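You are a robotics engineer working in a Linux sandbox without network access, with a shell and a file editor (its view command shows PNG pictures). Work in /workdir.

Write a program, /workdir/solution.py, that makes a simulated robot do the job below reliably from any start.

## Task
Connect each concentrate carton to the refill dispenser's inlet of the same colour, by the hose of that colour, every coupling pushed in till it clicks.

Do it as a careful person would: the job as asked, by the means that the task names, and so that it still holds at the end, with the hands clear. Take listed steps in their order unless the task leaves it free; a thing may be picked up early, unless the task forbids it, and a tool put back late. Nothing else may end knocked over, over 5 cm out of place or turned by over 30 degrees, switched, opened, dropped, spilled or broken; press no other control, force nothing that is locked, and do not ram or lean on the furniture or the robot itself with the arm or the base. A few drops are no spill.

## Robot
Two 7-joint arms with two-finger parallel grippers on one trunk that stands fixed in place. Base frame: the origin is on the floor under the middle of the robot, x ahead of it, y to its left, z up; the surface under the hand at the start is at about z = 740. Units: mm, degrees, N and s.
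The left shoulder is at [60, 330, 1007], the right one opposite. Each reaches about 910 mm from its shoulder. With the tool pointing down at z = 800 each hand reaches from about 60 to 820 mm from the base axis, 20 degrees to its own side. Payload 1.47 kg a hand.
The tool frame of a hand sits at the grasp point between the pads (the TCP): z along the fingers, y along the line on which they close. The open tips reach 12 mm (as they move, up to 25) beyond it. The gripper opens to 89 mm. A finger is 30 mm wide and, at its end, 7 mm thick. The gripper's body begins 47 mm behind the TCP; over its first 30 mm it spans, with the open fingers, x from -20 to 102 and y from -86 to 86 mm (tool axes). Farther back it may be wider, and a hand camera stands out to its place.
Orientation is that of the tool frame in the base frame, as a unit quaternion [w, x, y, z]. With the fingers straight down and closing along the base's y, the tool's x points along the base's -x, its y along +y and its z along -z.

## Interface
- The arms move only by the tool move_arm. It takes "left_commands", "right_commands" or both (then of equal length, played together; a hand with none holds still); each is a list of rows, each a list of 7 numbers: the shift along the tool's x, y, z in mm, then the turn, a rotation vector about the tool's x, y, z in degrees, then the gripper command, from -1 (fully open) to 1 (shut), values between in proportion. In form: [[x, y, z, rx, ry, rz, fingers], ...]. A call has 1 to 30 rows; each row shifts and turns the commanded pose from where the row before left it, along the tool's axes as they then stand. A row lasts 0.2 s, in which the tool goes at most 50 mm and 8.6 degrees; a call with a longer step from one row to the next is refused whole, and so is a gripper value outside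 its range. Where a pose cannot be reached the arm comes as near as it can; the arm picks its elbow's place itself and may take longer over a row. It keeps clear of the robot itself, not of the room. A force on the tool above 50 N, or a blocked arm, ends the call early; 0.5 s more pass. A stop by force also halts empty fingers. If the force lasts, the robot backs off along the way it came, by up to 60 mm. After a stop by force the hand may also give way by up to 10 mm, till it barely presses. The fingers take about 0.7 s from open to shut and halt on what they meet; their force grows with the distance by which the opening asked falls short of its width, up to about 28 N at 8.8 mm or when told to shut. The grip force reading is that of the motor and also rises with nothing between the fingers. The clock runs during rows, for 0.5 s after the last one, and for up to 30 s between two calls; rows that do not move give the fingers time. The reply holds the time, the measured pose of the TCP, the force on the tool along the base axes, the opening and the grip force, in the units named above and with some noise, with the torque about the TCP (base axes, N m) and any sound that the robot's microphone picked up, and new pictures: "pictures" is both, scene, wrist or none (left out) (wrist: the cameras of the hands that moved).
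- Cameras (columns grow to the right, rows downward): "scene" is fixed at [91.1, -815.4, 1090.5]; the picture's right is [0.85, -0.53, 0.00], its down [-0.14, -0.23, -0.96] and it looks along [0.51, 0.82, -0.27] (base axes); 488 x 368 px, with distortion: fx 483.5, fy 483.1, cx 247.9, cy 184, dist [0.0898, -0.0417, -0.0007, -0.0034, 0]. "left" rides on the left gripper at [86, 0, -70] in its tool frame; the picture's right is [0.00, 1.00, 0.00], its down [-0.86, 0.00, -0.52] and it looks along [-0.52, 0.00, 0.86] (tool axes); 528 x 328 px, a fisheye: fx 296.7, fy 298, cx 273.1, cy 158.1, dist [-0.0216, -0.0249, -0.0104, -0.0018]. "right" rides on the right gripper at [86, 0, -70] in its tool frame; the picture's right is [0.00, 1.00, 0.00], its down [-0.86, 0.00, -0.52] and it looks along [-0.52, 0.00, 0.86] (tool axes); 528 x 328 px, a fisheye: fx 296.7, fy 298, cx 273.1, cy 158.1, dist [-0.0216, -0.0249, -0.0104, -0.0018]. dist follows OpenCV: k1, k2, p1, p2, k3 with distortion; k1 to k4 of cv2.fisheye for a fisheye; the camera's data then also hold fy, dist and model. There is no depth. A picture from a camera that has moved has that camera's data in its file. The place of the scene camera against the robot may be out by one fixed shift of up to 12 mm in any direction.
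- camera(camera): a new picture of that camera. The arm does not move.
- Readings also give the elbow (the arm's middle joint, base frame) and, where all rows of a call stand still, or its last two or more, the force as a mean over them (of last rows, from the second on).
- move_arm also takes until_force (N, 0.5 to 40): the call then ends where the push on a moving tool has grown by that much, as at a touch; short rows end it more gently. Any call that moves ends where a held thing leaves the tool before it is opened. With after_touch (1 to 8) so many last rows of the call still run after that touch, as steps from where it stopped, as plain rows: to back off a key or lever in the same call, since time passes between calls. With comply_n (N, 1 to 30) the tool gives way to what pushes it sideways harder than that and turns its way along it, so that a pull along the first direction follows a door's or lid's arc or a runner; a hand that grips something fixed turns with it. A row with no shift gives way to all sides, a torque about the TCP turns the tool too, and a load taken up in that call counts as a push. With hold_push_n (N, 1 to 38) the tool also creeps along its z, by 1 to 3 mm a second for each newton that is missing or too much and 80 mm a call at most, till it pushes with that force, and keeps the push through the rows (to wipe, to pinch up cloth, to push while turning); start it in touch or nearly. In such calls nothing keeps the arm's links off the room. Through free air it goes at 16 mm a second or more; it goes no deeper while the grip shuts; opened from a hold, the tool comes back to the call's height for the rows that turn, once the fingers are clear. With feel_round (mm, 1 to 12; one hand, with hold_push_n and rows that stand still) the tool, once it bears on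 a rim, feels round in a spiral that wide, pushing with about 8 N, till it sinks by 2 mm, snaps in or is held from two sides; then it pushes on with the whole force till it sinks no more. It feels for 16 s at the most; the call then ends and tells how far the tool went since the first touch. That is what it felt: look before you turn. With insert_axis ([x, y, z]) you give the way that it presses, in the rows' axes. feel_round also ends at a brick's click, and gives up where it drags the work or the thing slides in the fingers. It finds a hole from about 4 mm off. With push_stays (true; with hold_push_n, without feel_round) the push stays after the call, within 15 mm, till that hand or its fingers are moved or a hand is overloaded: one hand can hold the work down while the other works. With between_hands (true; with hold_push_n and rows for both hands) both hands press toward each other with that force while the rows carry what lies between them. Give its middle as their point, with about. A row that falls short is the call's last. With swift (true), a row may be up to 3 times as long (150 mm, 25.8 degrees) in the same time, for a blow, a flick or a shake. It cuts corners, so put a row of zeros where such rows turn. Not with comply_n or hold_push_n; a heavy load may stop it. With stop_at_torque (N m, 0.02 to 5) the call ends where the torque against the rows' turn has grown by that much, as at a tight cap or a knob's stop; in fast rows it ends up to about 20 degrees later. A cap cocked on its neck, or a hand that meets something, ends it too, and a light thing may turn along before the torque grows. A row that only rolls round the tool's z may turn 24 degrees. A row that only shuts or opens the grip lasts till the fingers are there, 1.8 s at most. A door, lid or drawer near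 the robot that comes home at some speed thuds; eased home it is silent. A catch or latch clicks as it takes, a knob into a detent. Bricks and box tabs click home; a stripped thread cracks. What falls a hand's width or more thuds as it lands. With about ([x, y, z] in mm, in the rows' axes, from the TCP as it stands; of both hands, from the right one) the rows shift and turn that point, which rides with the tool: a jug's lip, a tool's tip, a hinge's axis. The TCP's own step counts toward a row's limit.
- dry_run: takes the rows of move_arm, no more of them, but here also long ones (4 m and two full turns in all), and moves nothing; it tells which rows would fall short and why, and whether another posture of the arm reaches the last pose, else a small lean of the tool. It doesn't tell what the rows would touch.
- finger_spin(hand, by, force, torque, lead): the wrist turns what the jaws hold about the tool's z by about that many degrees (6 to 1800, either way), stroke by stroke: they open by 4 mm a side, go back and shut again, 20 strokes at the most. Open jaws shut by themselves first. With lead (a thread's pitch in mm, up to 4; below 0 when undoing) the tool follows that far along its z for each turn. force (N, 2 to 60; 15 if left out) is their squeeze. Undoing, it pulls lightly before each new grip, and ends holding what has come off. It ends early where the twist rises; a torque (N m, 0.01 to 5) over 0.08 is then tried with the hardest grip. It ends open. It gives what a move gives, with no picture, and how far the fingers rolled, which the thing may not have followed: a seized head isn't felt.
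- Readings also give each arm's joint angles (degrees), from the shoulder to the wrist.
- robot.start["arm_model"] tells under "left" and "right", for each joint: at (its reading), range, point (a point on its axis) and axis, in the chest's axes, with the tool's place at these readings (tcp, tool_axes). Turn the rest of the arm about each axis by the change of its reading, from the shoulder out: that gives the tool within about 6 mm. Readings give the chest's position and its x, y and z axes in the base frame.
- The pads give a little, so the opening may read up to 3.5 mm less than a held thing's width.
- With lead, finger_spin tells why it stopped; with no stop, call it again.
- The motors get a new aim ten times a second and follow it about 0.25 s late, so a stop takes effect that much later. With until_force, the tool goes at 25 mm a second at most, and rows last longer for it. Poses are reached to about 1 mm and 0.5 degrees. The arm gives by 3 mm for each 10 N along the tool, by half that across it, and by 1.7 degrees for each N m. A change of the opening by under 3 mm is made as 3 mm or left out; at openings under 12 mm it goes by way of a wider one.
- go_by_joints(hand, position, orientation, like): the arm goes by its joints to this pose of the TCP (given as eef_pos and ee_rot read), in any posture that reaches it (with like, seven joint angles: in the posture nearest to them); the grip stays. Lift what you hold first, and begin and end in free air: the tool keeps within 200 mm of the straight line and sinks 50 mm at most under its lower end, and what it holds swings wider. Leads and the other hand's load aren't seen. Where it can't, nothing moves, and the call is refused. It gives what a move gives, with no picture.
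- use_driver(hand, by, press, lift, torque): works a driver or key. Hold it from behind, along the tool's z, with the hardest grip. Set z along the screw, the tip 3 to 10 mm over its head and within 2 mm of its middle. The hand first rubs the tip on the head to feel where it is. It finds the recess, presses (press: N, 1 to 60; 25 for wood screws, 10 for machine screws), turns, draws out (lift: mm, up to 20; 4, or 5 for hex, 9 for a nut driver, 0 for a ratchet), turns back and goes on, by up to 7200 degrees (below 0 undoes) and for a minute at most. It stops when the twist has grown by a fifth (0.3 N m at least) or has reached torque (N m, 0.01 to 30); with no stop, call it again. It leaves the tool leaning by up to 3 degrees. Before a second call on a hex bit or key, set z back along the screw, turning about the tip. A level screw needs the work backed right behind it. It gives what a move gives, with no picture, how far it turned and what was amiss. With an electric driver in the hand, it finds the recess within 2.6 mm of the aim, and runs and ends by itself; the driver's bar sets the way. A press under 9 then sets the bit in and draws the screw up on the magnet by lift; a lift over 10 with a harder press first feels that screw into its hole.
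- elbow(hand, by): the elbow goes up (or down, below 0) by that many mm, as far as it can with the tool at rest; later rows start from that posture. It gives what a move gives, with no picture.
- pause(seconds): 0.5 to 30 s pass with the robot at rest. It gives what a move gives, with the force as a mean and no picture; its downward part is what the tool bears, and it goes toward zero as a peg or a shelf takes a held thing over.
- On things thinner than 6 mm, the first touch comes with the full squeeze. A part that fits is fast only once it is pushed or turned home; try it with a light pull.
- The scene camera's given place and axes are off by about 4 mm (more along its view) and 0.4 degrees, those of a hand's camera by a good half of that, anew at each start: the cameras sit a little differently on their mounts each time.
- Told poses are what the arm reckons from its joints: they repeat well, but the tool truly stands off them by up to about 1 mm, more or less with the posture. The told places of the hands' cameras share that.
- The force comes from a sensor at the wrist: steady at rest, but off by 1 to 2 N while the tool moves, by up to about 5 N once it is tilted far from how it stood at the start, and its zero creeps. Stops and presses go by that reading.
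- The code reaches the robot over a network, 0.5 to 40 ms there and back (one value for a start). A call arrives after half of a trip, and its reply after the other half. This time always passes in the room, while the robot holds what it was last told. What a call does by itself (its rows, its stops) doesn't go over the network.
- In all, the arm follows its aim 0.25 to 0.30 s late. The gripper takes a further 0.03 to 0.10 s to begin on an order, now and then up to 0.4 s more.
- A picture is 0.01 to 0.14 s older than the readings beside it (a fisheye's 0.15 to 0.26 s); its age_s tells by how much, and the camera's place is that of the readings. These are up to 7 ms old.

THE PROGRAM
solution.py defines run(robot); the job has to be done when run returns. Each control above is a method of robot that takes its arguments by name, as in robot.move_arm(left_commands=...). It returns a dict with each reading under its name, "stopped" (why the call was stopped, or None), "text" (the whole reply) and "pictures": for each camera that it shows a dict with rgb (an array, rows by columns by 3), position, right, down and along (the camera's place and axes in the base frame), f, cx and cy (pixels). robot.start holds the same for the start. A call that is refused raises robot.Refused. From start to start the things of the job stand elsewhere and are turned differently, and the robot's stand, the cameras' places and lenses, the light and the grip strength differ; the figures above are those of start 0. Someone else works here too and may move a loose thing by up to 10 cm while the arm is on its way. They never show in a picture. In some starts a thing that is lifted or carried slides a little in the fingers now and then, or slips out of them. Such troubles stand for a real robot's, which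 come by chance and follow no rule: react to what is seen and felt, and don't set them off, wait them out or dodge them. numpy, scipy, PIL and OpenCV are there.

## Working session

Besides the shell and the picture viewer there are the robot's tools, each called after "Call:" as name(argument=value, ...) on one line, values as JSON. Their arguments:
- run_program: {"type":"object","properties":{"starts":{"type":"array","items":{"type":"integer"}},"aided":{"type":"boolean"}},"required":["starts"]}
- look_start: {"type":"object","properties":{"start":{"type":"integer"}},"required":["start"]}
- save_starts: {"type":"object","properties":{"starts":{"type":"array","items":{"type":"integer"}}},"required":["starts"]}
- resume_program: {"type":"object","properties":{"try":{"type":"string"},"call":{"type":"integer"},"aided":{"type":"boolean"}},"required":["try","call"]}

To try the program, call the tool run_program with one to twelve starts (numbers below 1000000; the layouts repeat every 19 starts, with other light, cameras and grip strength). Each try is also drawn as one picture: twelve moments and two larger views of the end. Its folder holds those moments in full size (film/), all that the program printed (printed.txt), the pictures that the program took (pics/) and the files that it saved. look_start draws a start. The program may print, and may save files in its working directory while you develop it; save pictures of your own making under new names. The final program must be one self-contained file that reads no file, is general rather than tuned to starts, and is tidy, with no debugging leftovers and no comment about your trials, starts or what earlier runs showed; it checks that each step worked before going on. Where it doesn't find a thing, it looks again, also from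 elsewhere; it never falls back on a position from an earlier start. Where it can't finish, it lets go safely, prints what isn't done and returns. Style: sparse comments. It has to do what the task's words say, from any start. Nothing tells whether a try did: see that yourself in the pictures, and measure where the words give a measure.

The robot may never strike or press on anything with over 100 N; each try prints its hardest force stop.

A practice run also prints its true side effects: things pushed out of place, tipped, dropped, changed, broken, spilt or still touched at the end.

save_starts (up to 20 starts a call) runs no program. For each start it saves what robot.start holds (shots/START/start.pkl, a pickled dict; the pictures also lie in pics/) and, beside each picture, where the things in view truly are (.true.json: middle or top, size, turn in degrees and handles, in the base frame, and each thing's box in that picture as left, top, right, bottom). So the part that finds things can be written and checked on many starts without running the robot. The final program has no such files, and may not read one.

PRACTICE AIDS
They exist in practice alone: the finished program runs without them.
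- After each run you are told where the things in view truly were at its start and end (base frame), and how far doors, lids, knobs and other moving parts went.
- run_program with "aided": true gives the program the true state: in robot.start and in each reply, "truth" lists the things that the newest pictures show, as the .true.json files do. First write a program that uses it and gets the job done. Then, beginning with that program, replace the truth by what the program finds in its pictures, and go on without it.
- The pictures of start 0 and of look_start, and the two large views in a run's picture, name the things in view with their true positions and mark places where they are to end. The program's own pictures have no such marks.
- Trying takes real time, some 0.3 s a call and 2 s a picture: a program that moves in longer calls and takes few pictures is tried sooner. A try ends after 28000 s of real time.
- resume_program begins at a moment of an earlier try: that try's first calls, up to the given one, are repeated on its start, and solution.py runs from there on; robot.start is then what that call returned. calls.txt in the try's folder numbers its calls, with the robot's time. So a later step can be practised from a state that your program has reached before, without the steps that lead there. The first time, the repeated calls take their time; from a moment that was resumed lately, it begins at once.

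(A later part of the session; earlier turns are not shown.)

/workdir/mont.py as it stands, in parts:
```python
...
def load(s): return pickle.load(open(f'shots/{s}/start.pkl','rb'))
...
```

View /workdir/v/a.png

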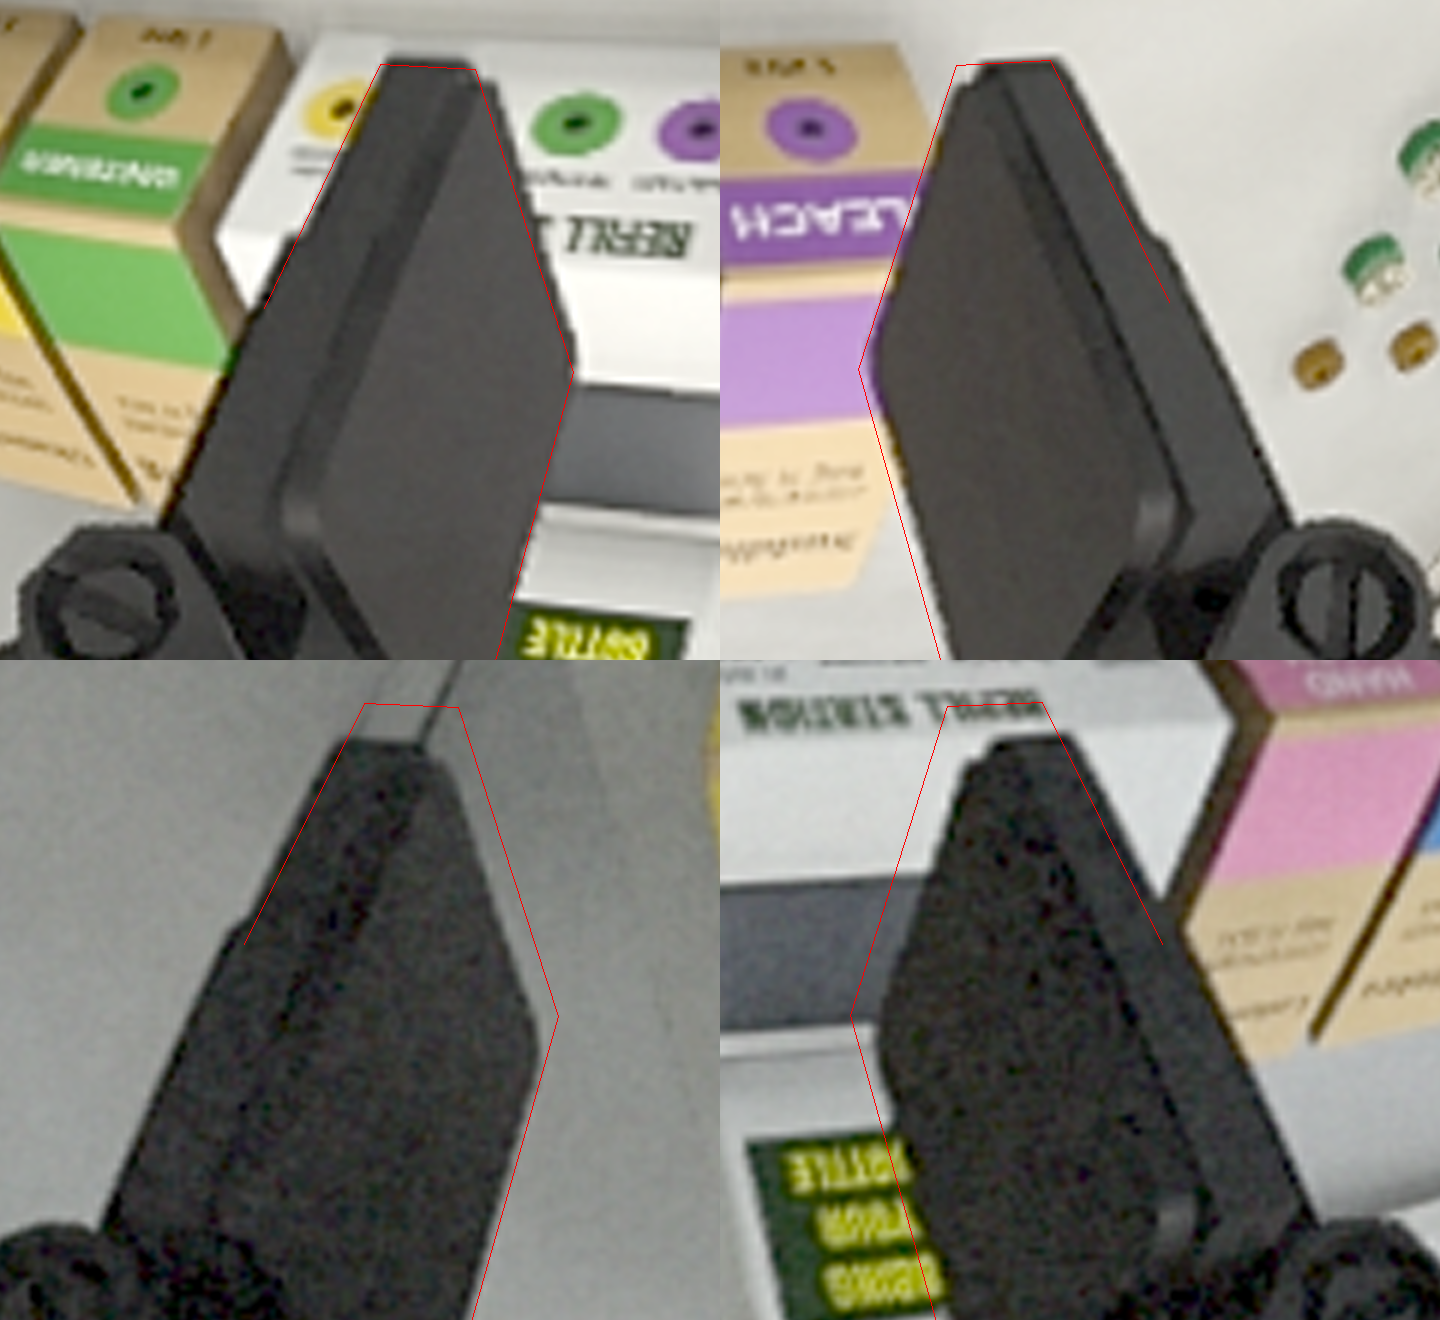

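```bash
cd /workdir; mkdir -p src; cat > src/a_core.py <<'E'
"""Connects each concentrate carton to the dispenser's inlet of its colour, by the hose of that colour."""
from dataclasses import dataclass

import cv2
import numpy as np
from scipy import ndimage
from scipy.optimize import least_squares
from scipy.spatial.transform import Rotation

# Direction in the plane of log(R/G) and log(B/G): hue, its spread (degrees), and the usual strength.
COLOURS = {
    "pink": (27, 13, 0.62),
    "purple": (55, 13, 0.80),
    "blue": (142, 30, 0.85),
    "green": (233, 24, 1.00),
    "yellow": (275, 14, 1.05),
}
UP = np.array([0.0, 0.0, 1.0])

# A coupling, along its axis from the middle of its square body (mm).
BODY_HALF, BODY_SIDE, COLLAR_END, NOSE_TIP, HOSE_RADIUS = 13.0, 18.0, -22.0, 27.0, 3.0
DISC_RADIUS, HOLE_RADIUS, SOCKET_HEIGHT = 14.5, 4.6, 40.0

FINGER_REACH, FINGER_HALF, FINGER_THICK, FULL_OPENING = 25.0, 15.0, 7.0, 89.0
# Outline of a wide-open finger in the tool frame, as the hand's camera sees it: ends of four edges.
FINGER_EDGES = np.array([
    [[15.0, 51.4, -1.0], [15.0, 51.4, 10.0]],
    [[15.0, 50.4, 12.0], [15.0, 47.4, 12.0]],
    [[9.0, 44.4, 12.0], [-9.0, 44.4, 12.0]],
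    [[-15.0, 44.4, 6.0], [-15.0, 44.4, -14.0]],
])


def heading(yaw):
    return np.array([np.cos(np.radians(yaw)), np.sin(np.radians(yaw)), 0.0])


def wrap(angle):
    return (angle + 180.0) % 360.0 - 180.0


def axes(yaw, pitch=0.0, roll=0.0):
    """Columns: ahead, left, up. A positive pitch raises the front."""
    return Rotation.from_euler("xyz", [roll, -pitch, yaw], degrees=True).as_matrix()


def tool_axes(yaw=0.0, tilt=0.0):
    """Fingers down and the camera behind them; a positive tilt sets the tips ahead of the wrist."""
    return axes(yaw, tilt) * [-1.0, 1.0, -1.0]


def sample(image, uv):
    flat = np.asarray(uv, float).reshape(-1, 2)
    values = ndimage.map_coordinates(image, [flat[:, 1], flat[:, 0]], order=1, mode="nearest")
    return values.reshape(np.shape(uv)[:-1])


class View:
    """A fisheye picture with its camera's pose and a soft mask for each hose colour."""

    def __init__(self, picture, mount=np.zeros(6)):
        self.picture = picture
        self.rgb = np.asarray(picture["rgb"], np.float32)
        self.focal = np.array([picture["f"], picture["fy"]], float)
        self.centre = np.array([picture["cx"], picture["cy"]], float)
        self.dist = np.array(picture["dist"], float)
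        u, _, vt = np.linalg.svd(np.array([picture["right"], picture["down"], picture["along"]], float))
        self.told = u @ vt
        self.set_mount(mount)
        self.light = np.log(self.rgb.mean(axis=2) + 6.0)
        self.chroma = self._chroma()
        self.masks = {name: self._mask(*spec) for name, spec in COLOURS.items()}

    def set_mount(self, mount):
        self.origin = np.asarray(self.picture["position"], float) + mount[:3] @ self.told
        self.axes = Rotation.from_rotvec(mount[3:], degrees=True).as_matrix() @ self.told

    def _chroma(self):
        smooth = cv2.GaussianBlur(self.rgb, (0, 0), 0.6)
        level = cv2.GaussianBlur(self.rgb.max(axis=2), (0, 0), 2.0)
        dim = np.clip((40.0 - level) / 25.0, 0, 1)[..., None]
        smooth = smooth * (1 - dim) + cv2.GaussianBlur(self.rgb, (0, 0), 1.3) * dim
        logs = np.log(smooth + 2.5)
        chroma = logs[..., [0, 2]] - logs[..., [1]]
        grey = (smooth.min(axis=2) > 18) & (smooth.max(axis=2) < 245) & (np.linalg.norm(chroma, axis=2) < 0.35)
        return chroma - (np.median(chroma[grey], axis=0) if grey.sum() > 500 else 0.0)

    def _mask(self, hue, spread, strength):
        off = np.abs(wrap(np.degrees(np.arctan2(self.chroma[..., 1], self.chroma[..., 0])) - hue))
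        rich = np.linalg.norm(self.chroma, axis=2) / strength
        return (np.clip((spread - off) / 5.0 + 0.5, 0, 1) * np.clip((rich - 0.3) / 0.36, 0, 1)).astype(np.float32)

    def _bend(self, angle):
        a = angle * angle
        return 1 + a * (self.dist[0] + a * (self.dist[1] + a * (self.dist[2] + a * self.dist[3])))

    def project(self, points):
        q = (np.asarray(points, float) - self.origin) @ self.axes.T
        radius = np.hypot(q[..., 0], q[..., 1]) + 1e-9
        angle = np.arctan2(radius, q[..., 2])
        bent = angle * self._bend(np.minimum(angle, 1.15))
        return q[..., :2] * (bent / radius)[..., None] * self.focal + self.centre

    def ray(self, uv):
        d = (np.asarray(uv, float) - self.centre) / self.focal
        bent = np.linalg.norm(d, axis=-1) + 1e-9
        angle = bent
        for _ in range(8):
            angle = bent / self._bend(np.minimum(angle, 1.15))
        return np.concatenate([d * (np.sin(angle) / bent)[..., None], np.cos(angle)[..., None]], axis=-1) @ self.axes

    def at_height(self, uv, z):
        ray = self.ray(uv)
        return self.origin + ray * ((z - self.origin[2]) / np.minimum(ray[..., 2], -1e-3))[..., None]

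    def inside(self, uv, margin=2):
        rows, cols = self.light.shape
        return ((uv >= margin) & (uv <= [cols - 1 - margin, rows - 1 - margin])).all(axis=-1)


def find_edges(image, uv, normals, reach):
    """How far along each normal the image rises most steeply, and by how much per pixel."""
    steps = np.arange(-reach - 1, reach + 1.01, 0.25)
    profile = sample(image, uv[:, None] + steps[:, None] * normals[:, None])
    slope = ndimage.gaussian_filter1d(profile, 2.5, axis=1, order=1, mode="nearest") * 4
    peak = slope[:, 4:-4].argmax(axis=1) + 4
    rows = np.arange(len(uv))
    before, top, after = slope[rows, peak - 1], slope[rows, peak], slope[rows, peak + 1]
    fine = np.clip(0.5 * (before - after) / np.minimum(before - 2 * top + after, -1e-9), -1, 1)
    return steps[peak] + 0.25 * fine, top


def calibrate_mount(shots):
    """The camera's true seat on the hand, from the open fingers in shots of (view, TCP, tool axes)."""
    view, tcp, tool = shots[0]
    along = np.linspace(0, 1, 8)[:, None, None]
    half = (FINGER_EDGES[:, 0] * (1 - along) + FINGER_EDGES[:, 1] * along).reshape(-1, 3)
    ahead = np.tile(FINGER_EDGES[:, 1] - FINGER_EDGES[:, 0], (8, 1))
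    outline = np.vstack([half, half * [1, -1, 1]])
    tangent = np.vstack([ahead, ahead * [1, -1, 1]])
    in_camera = np.mean([(p + outline @ r.T - v.picture["position"]) @ v.told.T for v, p, r in shots], axis=0)
    points = view.picture["position"] + in_camera @ view.told

    def pixels(mount):
        view.set_mount(mount)
        return view.project(points)

    uv = pixels(np.zeros(6))
    run = view.project(points + 0.05 * tangent @ tool.T) - uv
    normals = np.stack([run[:, 1], -run[:, 0]], axis=1) / np.linalg.norm(run, axis=1, keepdims=True)
    normals[len(half):] *= -1
    image = np.mean([v.rgb.mean(axis=2) for v, _, _ in shots], axis=0)
    light = cv2.GaussianBlur(np.log(image + 10), (0, 0), 0.8)
    rates = np.stack([pixels(step) - uv for step in np.eye(6)[:3]])
    grid = np.mgrid[-6:6.1:0.4, -6:6.1:0.4, -6:6.1:1.0].reshape(3, -1).T
    spots = uv + np.tensordot(grid, rates, 1)
    rise = sample(light, spots + 1.5 * normals) - sample(light, spots - 1.5 * normals)
    fit = np.r_[grid[np.minimum(rise, 0.5).mean(axis=1).argmax()], np.zeros(4)]
    for reach in (3.0, 2.0):
        uv = pixels(fit[:6])
        shift, slope = find_edges(image, uv, normals, reach)
        weight = np.clip(slope / 8.0, 0, 1)

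        def errors(x):
            miss = ((pixels(x[:6]) - uv) * normals).sum(axis=1) + x[6] - shift
            return np.r_[miss * weight, x[3:6] * 4.0, x[6]]

        result = least_squares(errors, fit, loss="soft_l1", f_scale=0.3)
        fit = result.x
    for v, _, _ in shots:
        v.set_mount(fit[:6])
    return fit[:6], result.fun[:len(uv)]
E
cat > t1.py <<'E'
exec(open('src/a_core.py').read())
import pickle,json,time
def q2R(q): return Rotation.from_quat([*q[1:],q[0]]).as_matrix()
M=[];RES=[];t0=time.time()
for s in range(59):
    d=pickle.load(open(f'shots/{s}/start.pkl','rb'))
    for h in('left','right'):
        v=View(d['pictures'][h]);m,res=calibrate_mount([(v,np.array(d[h+'_eef_pos']),q2R(d[h+'_ee_rot']))]);M.append(m);RES.append(res)
        if s<4 or np.std(res)>0.45: print(s,h,np.round(m,2),np.round(np.std(res),2))
M=np.array(M);RES=np.array(RES)
print('mean',M.mean(0).round(2),'sd',M.std(0).round(2),time.time()-t0)
print(np.median(RES,0).reshape(2,8,4).round(2))
E
python3 t1.py
```

```text
0 left [ 6.47  0.4  -0.06  0.   -0.05 -0.66] 0.66
0 right [ 4.59  4.33  0.44 -0.01  0.03  0.04] 0.43
1 left [ 4.49 -4.74  7.73  0.   -0.01 -0.02] 0.18
1 right [-5.7   1.31 -0.98 -0.    0.    0.06] 0.35
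2 left [-5.93 -4.15  1.51 -0.    0.   -0.03] 0.62
2 right [-4.01 -4.96 -7.65 -0.    0.01  0.09] 0.22
3 left [ 6.45  0.81  3.06 -0.   -0.   -0.13] 0.46
3 right [-6.4   0.34 -4.69  0.01 -0.01 -0.01] 0.49
4 left [ 6.68  0.75 -2.47 -0.01  0.02  0.05] 0.62
4 right [ 5.14  0.13 -4.32  0.   -0.02 -0.08] 0.56
5 right [-4.73  6.22  7.86 -0.01  0.01  0.6 ] 0.6
6 left [ 4.72  1.56  2.44 -0.02  0.04  0.37] 0.56
7 left [ 7.32 -4.19  5.15  0.   -0.01 -0.04] 0.69
7 right [-5.84 -1.41  0.3  -0.   -0.    0.  ] 0.51
8 right [-5.05 -0.33 -0.94 -0.01 -0.01  0.1 ] 0.65
9 right [ 5.74 -1.36 -1.58 -0.   -0.   -0.02] 0.57
10 left [ 5.31  1.64 -1.73 -0.   -0.   -0.02] 0.69
10 right [-2.49  5.57 -2.17 -0.   -0.02 -0.06] 0.53
12 left [-5.99  1.24  7.27 -0.    0.03 -0.05] 0.68
13 left [ 6.52  2.37 -5.95 -0.    0.02  0.69] 0.58
13 right [-4.22  0.35  3.74  0.   -0.01 -0.02] 0.56
14 left [-5.72 -2.58  7.3   0.01  0.02  0.54] 0.79
14 right [ 6.1  -1.24 -4.83 -0.01 -0.01  0.09] 0.65
15 right [-6.11 -1.32 -0.37 -0.01  0.01  0.22] 0.67
16 right [ 6.47 -0.3  -5.35  0.01  0.02  0.07] 0.75
17 left [-6.35 -0.99 -0.44 -0.01  0.01  0.  ] 0.49
17 right [-6.53  5.34  5.04  0.    0.01 -0.01] 0.53
18 right [-6.08  5.41  4.91  0.01  0.   -0.03] 0.53
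19 right [ 2.51  1.04 -5.83 -0.01  0.03 -0.  ] 0.65
20 right [-4.21  0.58  4.61 -0.    0.02  0.52] 0.47
21 right [ 6.14 -1.12 -1.45  0.01  0.01  0.02] 0.53
22 right [-6.43  5.67  6.   -0.    0.01  0.22] 0.69
24 left [ 6.97 -0.38  1.35 -0.01  0.03  0.12] 0.55
25 left [-6.55  1.73 -6.68  0.   -0.01 -0.03] 0.49
25 right [-6.23  2.82 -0.48 -0.   -0.02 -0.44] 0.58
26 left [-6.35 -0.72  5.05  0.01  0.01  0.03] 0.48
26 right [-6.86 -2.15  0.24  0.    0.04  0.3 ] 0.5
27 left [ 7.13  0.97  0.5  -0.   -0.02 -0.73] 0.47
27 right [-4.09 -1.99 -1.77  0.   -0.03 -0.07] 0.78
28 right [ 1.72 -6.04 -7.41 -0.01  0.01 -0.02] 0.51
29 left [-4.62  4.98  2.1   0.    0.01  0.03] 0.58
29 right [ 3.82 -0.2  -3.99  0.01  0.02  0.04] 0.51
30 left [ 3.64 -6.36 -7.13  0.   -0.02 -0.03] 0.49
30 right [ 5.44 -6.06 -6.72  0.   -0.02 -0.01] 0.62
32 left [ 2.16 -4.38 -7.03 -0.01 -0.01 -0.08] 0.66
32 right [ 5.69 -5.02 -5.43  0.01 -0.02 -0.03] 0.74
33 left [ 6.91  6.34  0.25  0.01 -0.04 -0.11] 0.53
33 right [ 1.9  -3.19 -9.52 -0.01  0.01 -0.54] 0.67
35 left [ 6.4  -0.61 -6.28 -0.    0.01  0.  ] 0.87
35 right [ 6.17  1.06  2.46  0.02 -0.   -0.13] 0.73
36 left [ 4.29 -2.43  6.17  0.01  0.01  0.47] 0.5
36 right [-2.82  6.19 -4.68 -0.   -0.   -0.02] 0.46
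37 left [-6.08 -0.   -7.83  0.    0.    0.04] 0.49
38 right [-5.97  3.75 -2.53  0.01 -0.02 -0.13] 0.53
39 right [-4.62 -5.68  2.84  0.    0.01  0.03] 0.62
40 left [-5.96  6.73 -4.15  0.    0.    0.01] 0.46
41 left [ 6.26  3.49 -5.3   0.01  0.02  0.76] 0.53
42 left [ 5.44 -2.1  -1.81 -0.   -0.01 -0.01] 0.68
42 right [-5.47 -0.51 -2.24 -0.    0.01  0.1 ] 0.63
43 right [-0.4  -3.64 -8.88 -0.   -0.05 -0.12] 0.66
44 left [-1.3  -5.16 -5.94  0.    0.03  0.06] 0.62
44 right [-5.47 -3.28  4.87  0.    0.02  0.27] 0.73
45 left [ 5.12 -6.31  6.75 -0.01  0.02  0.03] 0.61
45 right [ 0.44  3.74 -6.13 -0.01  0.    0.29] 0.49
47 left [ 2.72 -2.6  -4.24  0.    0.    0.05] 0.67
51 right [ 4.    2.93 -0.44  0.01  0.02  0.07] 0.63
52 left [ 5.26 -1.68 -6.88 -0.    0.01  0.01] 0.48
52 right [-1.05 -5.75 -7.76  0.   -0.03 -0.3 ] 0.56
53 right [ 5.13 -1.43  1.25  0.   -0.01 -0.01] 0.48
54 left [ 3.44  5.59 -7.26 -0.    0.01  0.  ] 0.54
54 right [-0.64 -3.89 -7.59  0.01  0.01  0.03] 0.69
56 right [-6.82  4.19 -2.33  0.   -0.01 -0.04] 0.56
58 left [-4.55  3.65 -7.43  0.01 -0.01  0.01] 0.76
58 right [ 3.79  2.08 -5.72  0.01 -0.    0.01] 0.51
mean [-0.28 -0.41 -1.39  0.    0.    0.04] sd [5.12 3.55 4.67 0.01 0.02 0.25] 12.870687246322632
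[[[-0.   -0.   -0.03  0.  ]
  [ 0.   -0.01 -0.    0.  ]
  [ 0.01 -0.02  0.   -0.01]
  [ 0.   -0.    0.01 -0.  ]
  [ 0.   -0.    0.   -0.01]
  [-0.02 -0.01  0.   -0.01]
  [-0.02 -0.    0.   -0.  ]
  [ 0.01 -0.   -0.02 -0.01]]

 [[-0.02 -0.02  0.    0.  ]
  [-0.01 -0.01  0.    0.  ]
  [ 0.02  0.    0.    0.  ]
  [ 0.01  0.    0.    0.  ]
  [ 0.01  0.01  0.    0.  ]
  [ 0.    0.    0.    0.  ]
  [ 0.    0.02  0.    0.03]
  [ 0.01  0.    0.    0.  ]]]
```

```bash
cd /workdir; sed -i 's/normals\[len(half):\] \*= -1/normals[:len(half)] *= -1/' src/a_core.py; sed -i 's/if s<4 or np.std(res)>0.45/if s<2 or np.std(res)>0.6/; s/print(np.median(RES,0).reshape(2,8,4).round(2))/print(np.median(RES,0).reshape(2,8,4).mean(0).round(2).T, np.percentile(RES.std(1),[50,90,100]))/' t1.py; python3 t1.py | tail -25
```

```text
0 left [-1.3  -0.11  2.41  0.01 -0.01 -0.12] 0.44
0 right [-1.38  1.86  0.61  0.01 -0.   -0.22] 0.33
1 left [-1.79 -0.61  4.7  -0.   -0.   -0.08] 0.35
1 right [1.55 0.22 1.6  0.01 0.01 0.02] 0.38
4 right [ 0.49 -0.64  3.9  -0.01 -0.04 -0.17] 0.69
7 right [ 0.71  0.82 -0.63 -0.   -0.01  0.15] 0.61
11 right [-0.45  0.06  4.52  0.02  0.01 -0.01] 0.65
14 right [-0.13 -0.18  0.36 -0.    0.02  0.04] 0.72
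15 left [ 2.11  1.4   3.48 -0.   -0.02  0.05] 0.61
25 right [ 0.56 -0.49  6.72  0.   -0.01 -0.31] 0.68
32 right [ 0.47 -0.08  4.76  0.01  0.04  0.19] 0.61
36 right [-2.77 -0.69 -2.95  0.01 -0.03 -0.4 ] 0.62
41 right [0.51 1.9  1.31 0.01 0.01 0.31] 0.7
42 left [-3.1  -0.7  -2.78 -0.   -0.15  0.95] 0.69
mean [ 0.11 -0.2   2.22  0.   -0.    0.04] sd [1.58 1.34 2.9  0.01 0.03 0.23] 12.828047752380371
[[-0.11 -0.12 -0.12 -0.11 -0.11 -0.1  -0.09 -0.09]
 [ 0.19  0.18  0.17  0.18  0.19  0.19  0.19  0.2 ]
 [-0.51 -0.47 -0.45 -0.43 -0.4  -0.37 -0.37 -0.33]
 [ 0.33  0.34  0.29  0.3   0.26  0.24  0.22  0.16]] [0.42091268 0.56145202 0.722326  ]
```

```bash
cd /workdir && ls -la . src ex runs && cat src/a_core.py && cat t1.py
```

```text
.:
total 88
drwxr-xr-x  9 agent agent 4096 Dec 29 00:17 .
drwxr-xr-x 22 root  root  4096 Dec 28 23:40 ..
-rw-r--r--  1 agent agent 1771 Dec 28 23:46 cam.py
drwxr-xr-x  2 agent agent 4096 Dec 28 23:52 ex
-rw-r--r--  1 agent agent 2345 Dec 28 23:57 kin.py
-rw-r--r--  1 agent agent 1132 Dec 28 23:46 m1.py
-rw-r--r--  1 agent agent  989 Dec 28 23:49 m2.py
-rw-r--r--  1 agent agent 1309 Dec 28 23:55 m3.py
-rw-r--r--  1 agent agent 1885 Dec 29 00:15 m4.py
-rw-r--r--  1 agent agent 1486 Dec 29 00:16 m5.py
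-rw-r--r--  1 agent agent  944 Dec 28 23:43 mont.py
drwxr-xr-x  2 agent agent 4096 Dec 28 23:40 pics
drwxr-xr-x  6 agent agent 4096 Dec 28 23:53 runs
drwxr-xr-x 61 agent agent 4096 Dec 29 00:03 shots
-rw-r--r--  1 agent agent  626 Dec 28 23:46 show.py
-rw-r--r--  1 agent agent 4541 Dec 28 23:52 solution.py
drwxr-xr-x  2 agent agent 4096 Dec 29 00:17 src
drwxr-xr-x  3 agent agent 4096 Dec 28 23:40 start0
-rw-r--r--  1 agent agent  674 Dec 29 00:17 t1.py
-rw-r--r--  1 agent agent  589 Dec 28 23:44 tr.py
drwxr-xr-x  2 agent agent 4096 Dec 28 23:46 v

ex:
total 32
drwxr-xr-x 2 agent agent 4096 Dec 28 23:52 .
drwxr-xr-x 9 agent agent 4096 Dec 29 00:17 ..
-rw-r--r-- 1 agent agent 2530 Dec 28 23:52 base.py
-rw-r--r-- 1 agent agent 1114 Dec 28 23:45 e1.py
-rw-r--r-- 1 agent agent 1939 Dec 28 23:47 e2.py
-rw-r--r-- 1 agent agent  637 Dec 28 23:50 e3.py
-rw-r--r-- 1 agent agent 1398 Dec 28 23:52 e4.py
-rw-r--r-- 1 agent agent  613 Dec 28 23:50 util.py

runs:
total 24
drwxr-xr-x 6 agent agent 4096 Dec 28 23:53 .
drwxr-xr-x 9 agent agent 4096 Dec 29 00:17 ..
drwxr-xr-x 4 agent agent 4096 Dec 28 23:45 002_start0
drwxr-xr-x 4 agent agent 4096 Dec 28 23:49 003_start0
drwxr-xr-x 4 agent agent 4096 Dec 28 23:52 004_start0
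drwxr-xr-x 4 agent agent 4096 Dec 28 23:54 005_start0

src:
total 16
drwxr-xr-x 2 agent agent 4096 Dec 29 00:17 .
drwxr-xr-x 9 agent agent 4096 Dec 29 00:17 ..
-rw-r--r-- 1 agent agent 7649 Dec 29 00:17 a_core.py
"""Connects each concentrate carton to the dispenser's inlet of its colour, by the hose of that colour."""
from dataclasses import dataclass

import cv2
import numpy as np
from scipy import ndimage
from scipy.optimize import least_squares
from scipy.spatial.transform import Rotation

# Direction in the plane of log(R/G) and log(B/G): hue, its spread (degrees), and the usual strength.
COLOURS = {
    "pink": (27, 13, 0.62),
    "purple": (55, 13, 0.80),
    "blue": (142, 30, 0.85),
    "green": (233, 24, 1.00),
    "yellow": (275, 14, 1.05),
}
UP = np.array([0.0, 0.0, 1.0])

# A coupling, along its axis from the middle of its square body (mm).
BODY_HALF, BODY_SIDE, COLLAR_END, NOSE_TIP, HOSE_RADIUS = 13.0, 18.0, -22.0, 27.0, 3.0
DISC_RADIUS, HOLE_RADIUS, SOCKET_HEIGHT = 14.5, 4.6, 40.0

FINGER_REACH, FINGER_HALF, FINGER_THICK, FULL_OPENING = 25.0, 15.0, 7.0, 89.0
# Outline of a wide-open finger in the tool frame, as the hand's camera sees it: ends of four edges.
FINGER_EDGES = np.array([
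    [[15.0, 51.4, -1.0], [15.0, 51.4, 10.0]],
    [[15.0, 50.4, 12.0], [15.0, 47.4, 12.0]],
    [[9.0, 44.4, 12.0], [-9.0, 44.4, 12.0]],
    [[-15.0, 44.4, 6.0], [-15.0, 44.4, -14.0]],
])


def heading(yaw):
    return np.array([np.cos(np.radians(yaw)), np.sin(np.radians(yaw)), 0.0])


def wrap(angle):
    return (angle + 180.0) % 360.0 - 180.0


def axes(yaw, pitch=0.0, roll=0.0):
    """Columns: ahead, left, up. A positive pitch raises the front."""
    return Rotation.from_euler("xyz", [roll, -pitch, yaw], degrees=True).as_matrix()


def tool_axes(yaw=0.0, tilt=0.0):
    """Fingers down and the camera behind them; a positive tilt sets the tips ahead of the wrist."""
    return axes(yaw, tilt) * [-1.0, 1.0, -1.0]


def sample(image, uv):
    flat = np.asarray(uv, float).reshape(-1, 2)
    values = ndimage.map_coordinates(image, [flat[:, 1], flat[:, 0]], order=1, mode="nearest")
    return values.reshape(np.shape(uv)[:-1])


class View:
    """A fisheye picture with its camera's pose and a soft mask for each hose colour."""

    def __init__(self, picture, mount=np.zeros(6)):
        self.picture = picture
        self.rgb = np.asarray(picture["rgb"], np.float32)
        self.focal = np.array([picture["f"], picture["fy"]], float)
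        self.centre = np.array([picture["cx"], picture["cy"]], float)
        self.dist = np.array(picture["dist"], float)
        u, _, vt = np.linalg.svd(np.array([picture["right"], picture["down"], picture["along"]], float))
        self.told = u @ vt
        self.set_mount(mount)
        self.light = np.log(self.rgb.mean(axis=2) + 6.0)
        self.chroma = self._chroma()
        self.masks = {name: self._mask(*spec) for name, spec in COLOURS.items()}

    def set_mount(self, mount):
        self.origin = np.asarray(self.picture["position"], float) + mount[:3] @ self.told
        self.axes = Rotation.from_rotvec(mount[3:], degrees=True).as_matrix() @ self.told

    def _chroma(self):
        smooth = cv2.GaussianBlur(self.rgb, (0, 0), 0.6)
        level = cv2.GaussianBlur(self.rgb.max(axis=2), (0, 0), 2.0)
        dim = np.clip((40.0 - level) / 25.0, 0, 1)[..., None]
        smooth = smooth * (1 - dim) + cv2.GaussianBlur(self.rgb, (0, 0), 1.3) * dim
        logs = np.log(smooth + 2.5)
        chroma = logs[..., [0, 2]] - logs[..., [1]]
        grey = (smooth.min(axis=2) > 18) & (smooth.max(axis=2) < 245) & (np.linalg.norm(chroma, axis=2) < 0.35)
        return chroma - (np.median(chroma[grey], axis=0) if grey.sum() > 500 else 0.0)

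    def _mask(self, hue, spread, strength):
        off = np.abs(wrap(np.degrees(np.arctan2(self.chroma[..., 1], self.chroma[..., 0])) - hue))
        rich = np.linalg.norm(self.chroma, axis=2) / strength
        return (np.clip((spread - off) / 5.0 + 0.5, 0, 1) * np.clip((rich - 0.3) / 0.36, 0, 1)).astype(np.float32)

    def _bend(self, angle):
        a = angle * angle
        return 1 + a * (self.dist[0] + a * (self.dist[1] + a * (self.dist[2] + a * self.dist[3])))

    def project(self, points):
        q = (np.asarray(points, float) - self.origin) @ self.axes.T
        radius = np.hypot(q[..., 0], q[..., 1]) + 1e-9
        angle = np.arctan2(radius, q[..., 2])
        bent = angle * self._bend(np.minimum(angle, 1.15))
        return q[..., :2] * (bent / radius)[..., None] * self.focal + self.centre

    def ray(self, uv):
        d = (np.asarray(uv, float) - self.centre) / self.focal
        bent = np.linalg.norm(d, axis=-1) + 1e-9
        angle = bent
        for _ in range(8):
            angle = bent / self._bend(np.minimum(angle, 1.15))
        return np.concatenate([d * (np.sin(angle) / bent)[..., None], np.cos(angle)[..., None]], axis=-1) @ self.axes

    def at_height(self, uv, z):
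        ray = self.ray(uv)
        return self.origin + ray * ((z - self.origin[2]) / np.minimum(ray[..., 2], -1e-3))[..., None]

    def inside(self, uv, margin=2):
        rows, cols = self.light.shape
        return ((uv >= margin) & (uv <= [cols - 1 - margin, rows - 1 - margin])).all(axis=-1)


def find_edges(image, uv, normals, reach):
    """How far along each normal the image rises most steeply, and by how much per pixel."""
    steps = np.arange(-reach - 1, reach + 1.01, 0.25)
    profile = sample(image, uv[:, None] + steps[:, None] * normals[:, None])
    slope = ndimage.gaussian_filter1d(profile, 2.5, axis=1, order=1, mode="nearest") * 4
    peak = slope[:, 4:-4].argmax(axis=1) + 4
    rows = np.arange(len(uv))
    before, top, after = slope[rows, peak - 1], slope[rows, peak], slope[rows, peak + 1]
    fine = np.clip(0.5 * (before - after) / np.minimum(before - 2 * top + after, -1e-9), -1, 1)
    return steps[peak] + 0.25 * fine, top


def calibrate_mount(shots):
    """The camera's true seat on the hand, from the open fingers in shots of (view, TCP, tool axes)."""
    view, tcp, tool = shots[0]
    along = np.linspace(0, 1, 8)[:, None, None]
    half = (FINGER_EDGES[:, 0] * (1 - along) + FINGER_EDGES[:, 1] * along).reshape(-1, 3)
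    ahead = np.tile(FINGER_EDGES[:, 1] - FINGER_EDGES[:, 0], (8, 1))
    outline = np.vstack([half, half * [1, -1, 1]])
    tangent = np.vstack([ahead, ahead * [1, -1, 1]])
    in_camera = np.mean([(p + outline @ r.T - v.picture["position"]) @ v.told.T for v, p, r in shots], axis=0)
    points = view.picture["position"] + in_camera @ view.told

    def pixels(mount):
        view.set_mount(mount)
        return view.project(points)

    uv = pixels(np.zeros(6))
    run = view.project(points + 0.05 * tangent @ tool.T) - uv
    normals = np.stack([run[:, 1], -run[:, 0]], axis=1) / np.linalg.norm(run, axis=1, keepdims=True)
    normals[:len(half)] *= -1
    image = np.mean([v.rgb.mean(axis=2) for v, _, _ in shots], axis=0)
    light = cv2.GaussianBlur(np.log(image + 10), (0, 0), 0.8)
    rates = np.stack([pixels(step) - uv for step in np.eye(6)[:3]])
    grid = np.mgrid[-6:6.1:0.4, -6:6.1:0.4, -6:6.1:1.0].reshape(3, -1).T
    spots = uv + np.tensordot(grid, rates, 1)
    rise = sample(light, spots + 1.5 * normals) - sample(light, spots - 1.5 * normals)
    fit = np.r_[grid[np.minimum(rise, 0.5).mean(axis=1).argmax()], np.zeros(4)]
    for reach in (3.0, 2.0):
        uv = pixels(fit[:6])
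        shift, slope = find_edges(image, uv, normals, reach)
        weight = np.clip(slope / 8.0, 0, 1)

        def errors(x):
            miss = ((pixels(x[:6]) - uv) * normals).sum(axis=1) + x[6] - shift
            return np.r_[miss * weight, x[3:6] * 4.0, x[6]]

        result = least_squares(errors, fit, loss="soft_l1", f_scale=0.3)
        fit = result.x
    for v, _, _ in shots:
        v.set_mount(fit[:6])
    return fit[:6], result.fun[:len(uv)]
exec(open('src/a_core.py').read())
import pickle,json,time
def q2R(q): return Rotation.from_quat([*q[1:],q[0]]).as_matrix()
M=[];RES=[];t0=time.time()
for s in range(59):
    d=pickle.load(open(f'shots/{s}/start.pkl','rb'))
    for h in('left','right'):
        v=View(d['pictures'][h]);m,res=calibrate_mount([(v,np.array(d[h+'_eef_pos']),q2R(d[h+'_ee_rot']))]);M.append(m);RES.append(res)
        if s<2 or np.std(res)>0.6: print(s,h,np.round(m,2),np.round(np.std(res),2))
M=np.array(M);RES=np.array(RES)
print('mean',M.mean(0).round(2),'sd',M.std(0).round(2),time.time()-t0)
print(np.median(RES,0).reshape(2,8,4).mean(0).round(2).T, np.percentile(RES.std(1),[50,90,100]))
```

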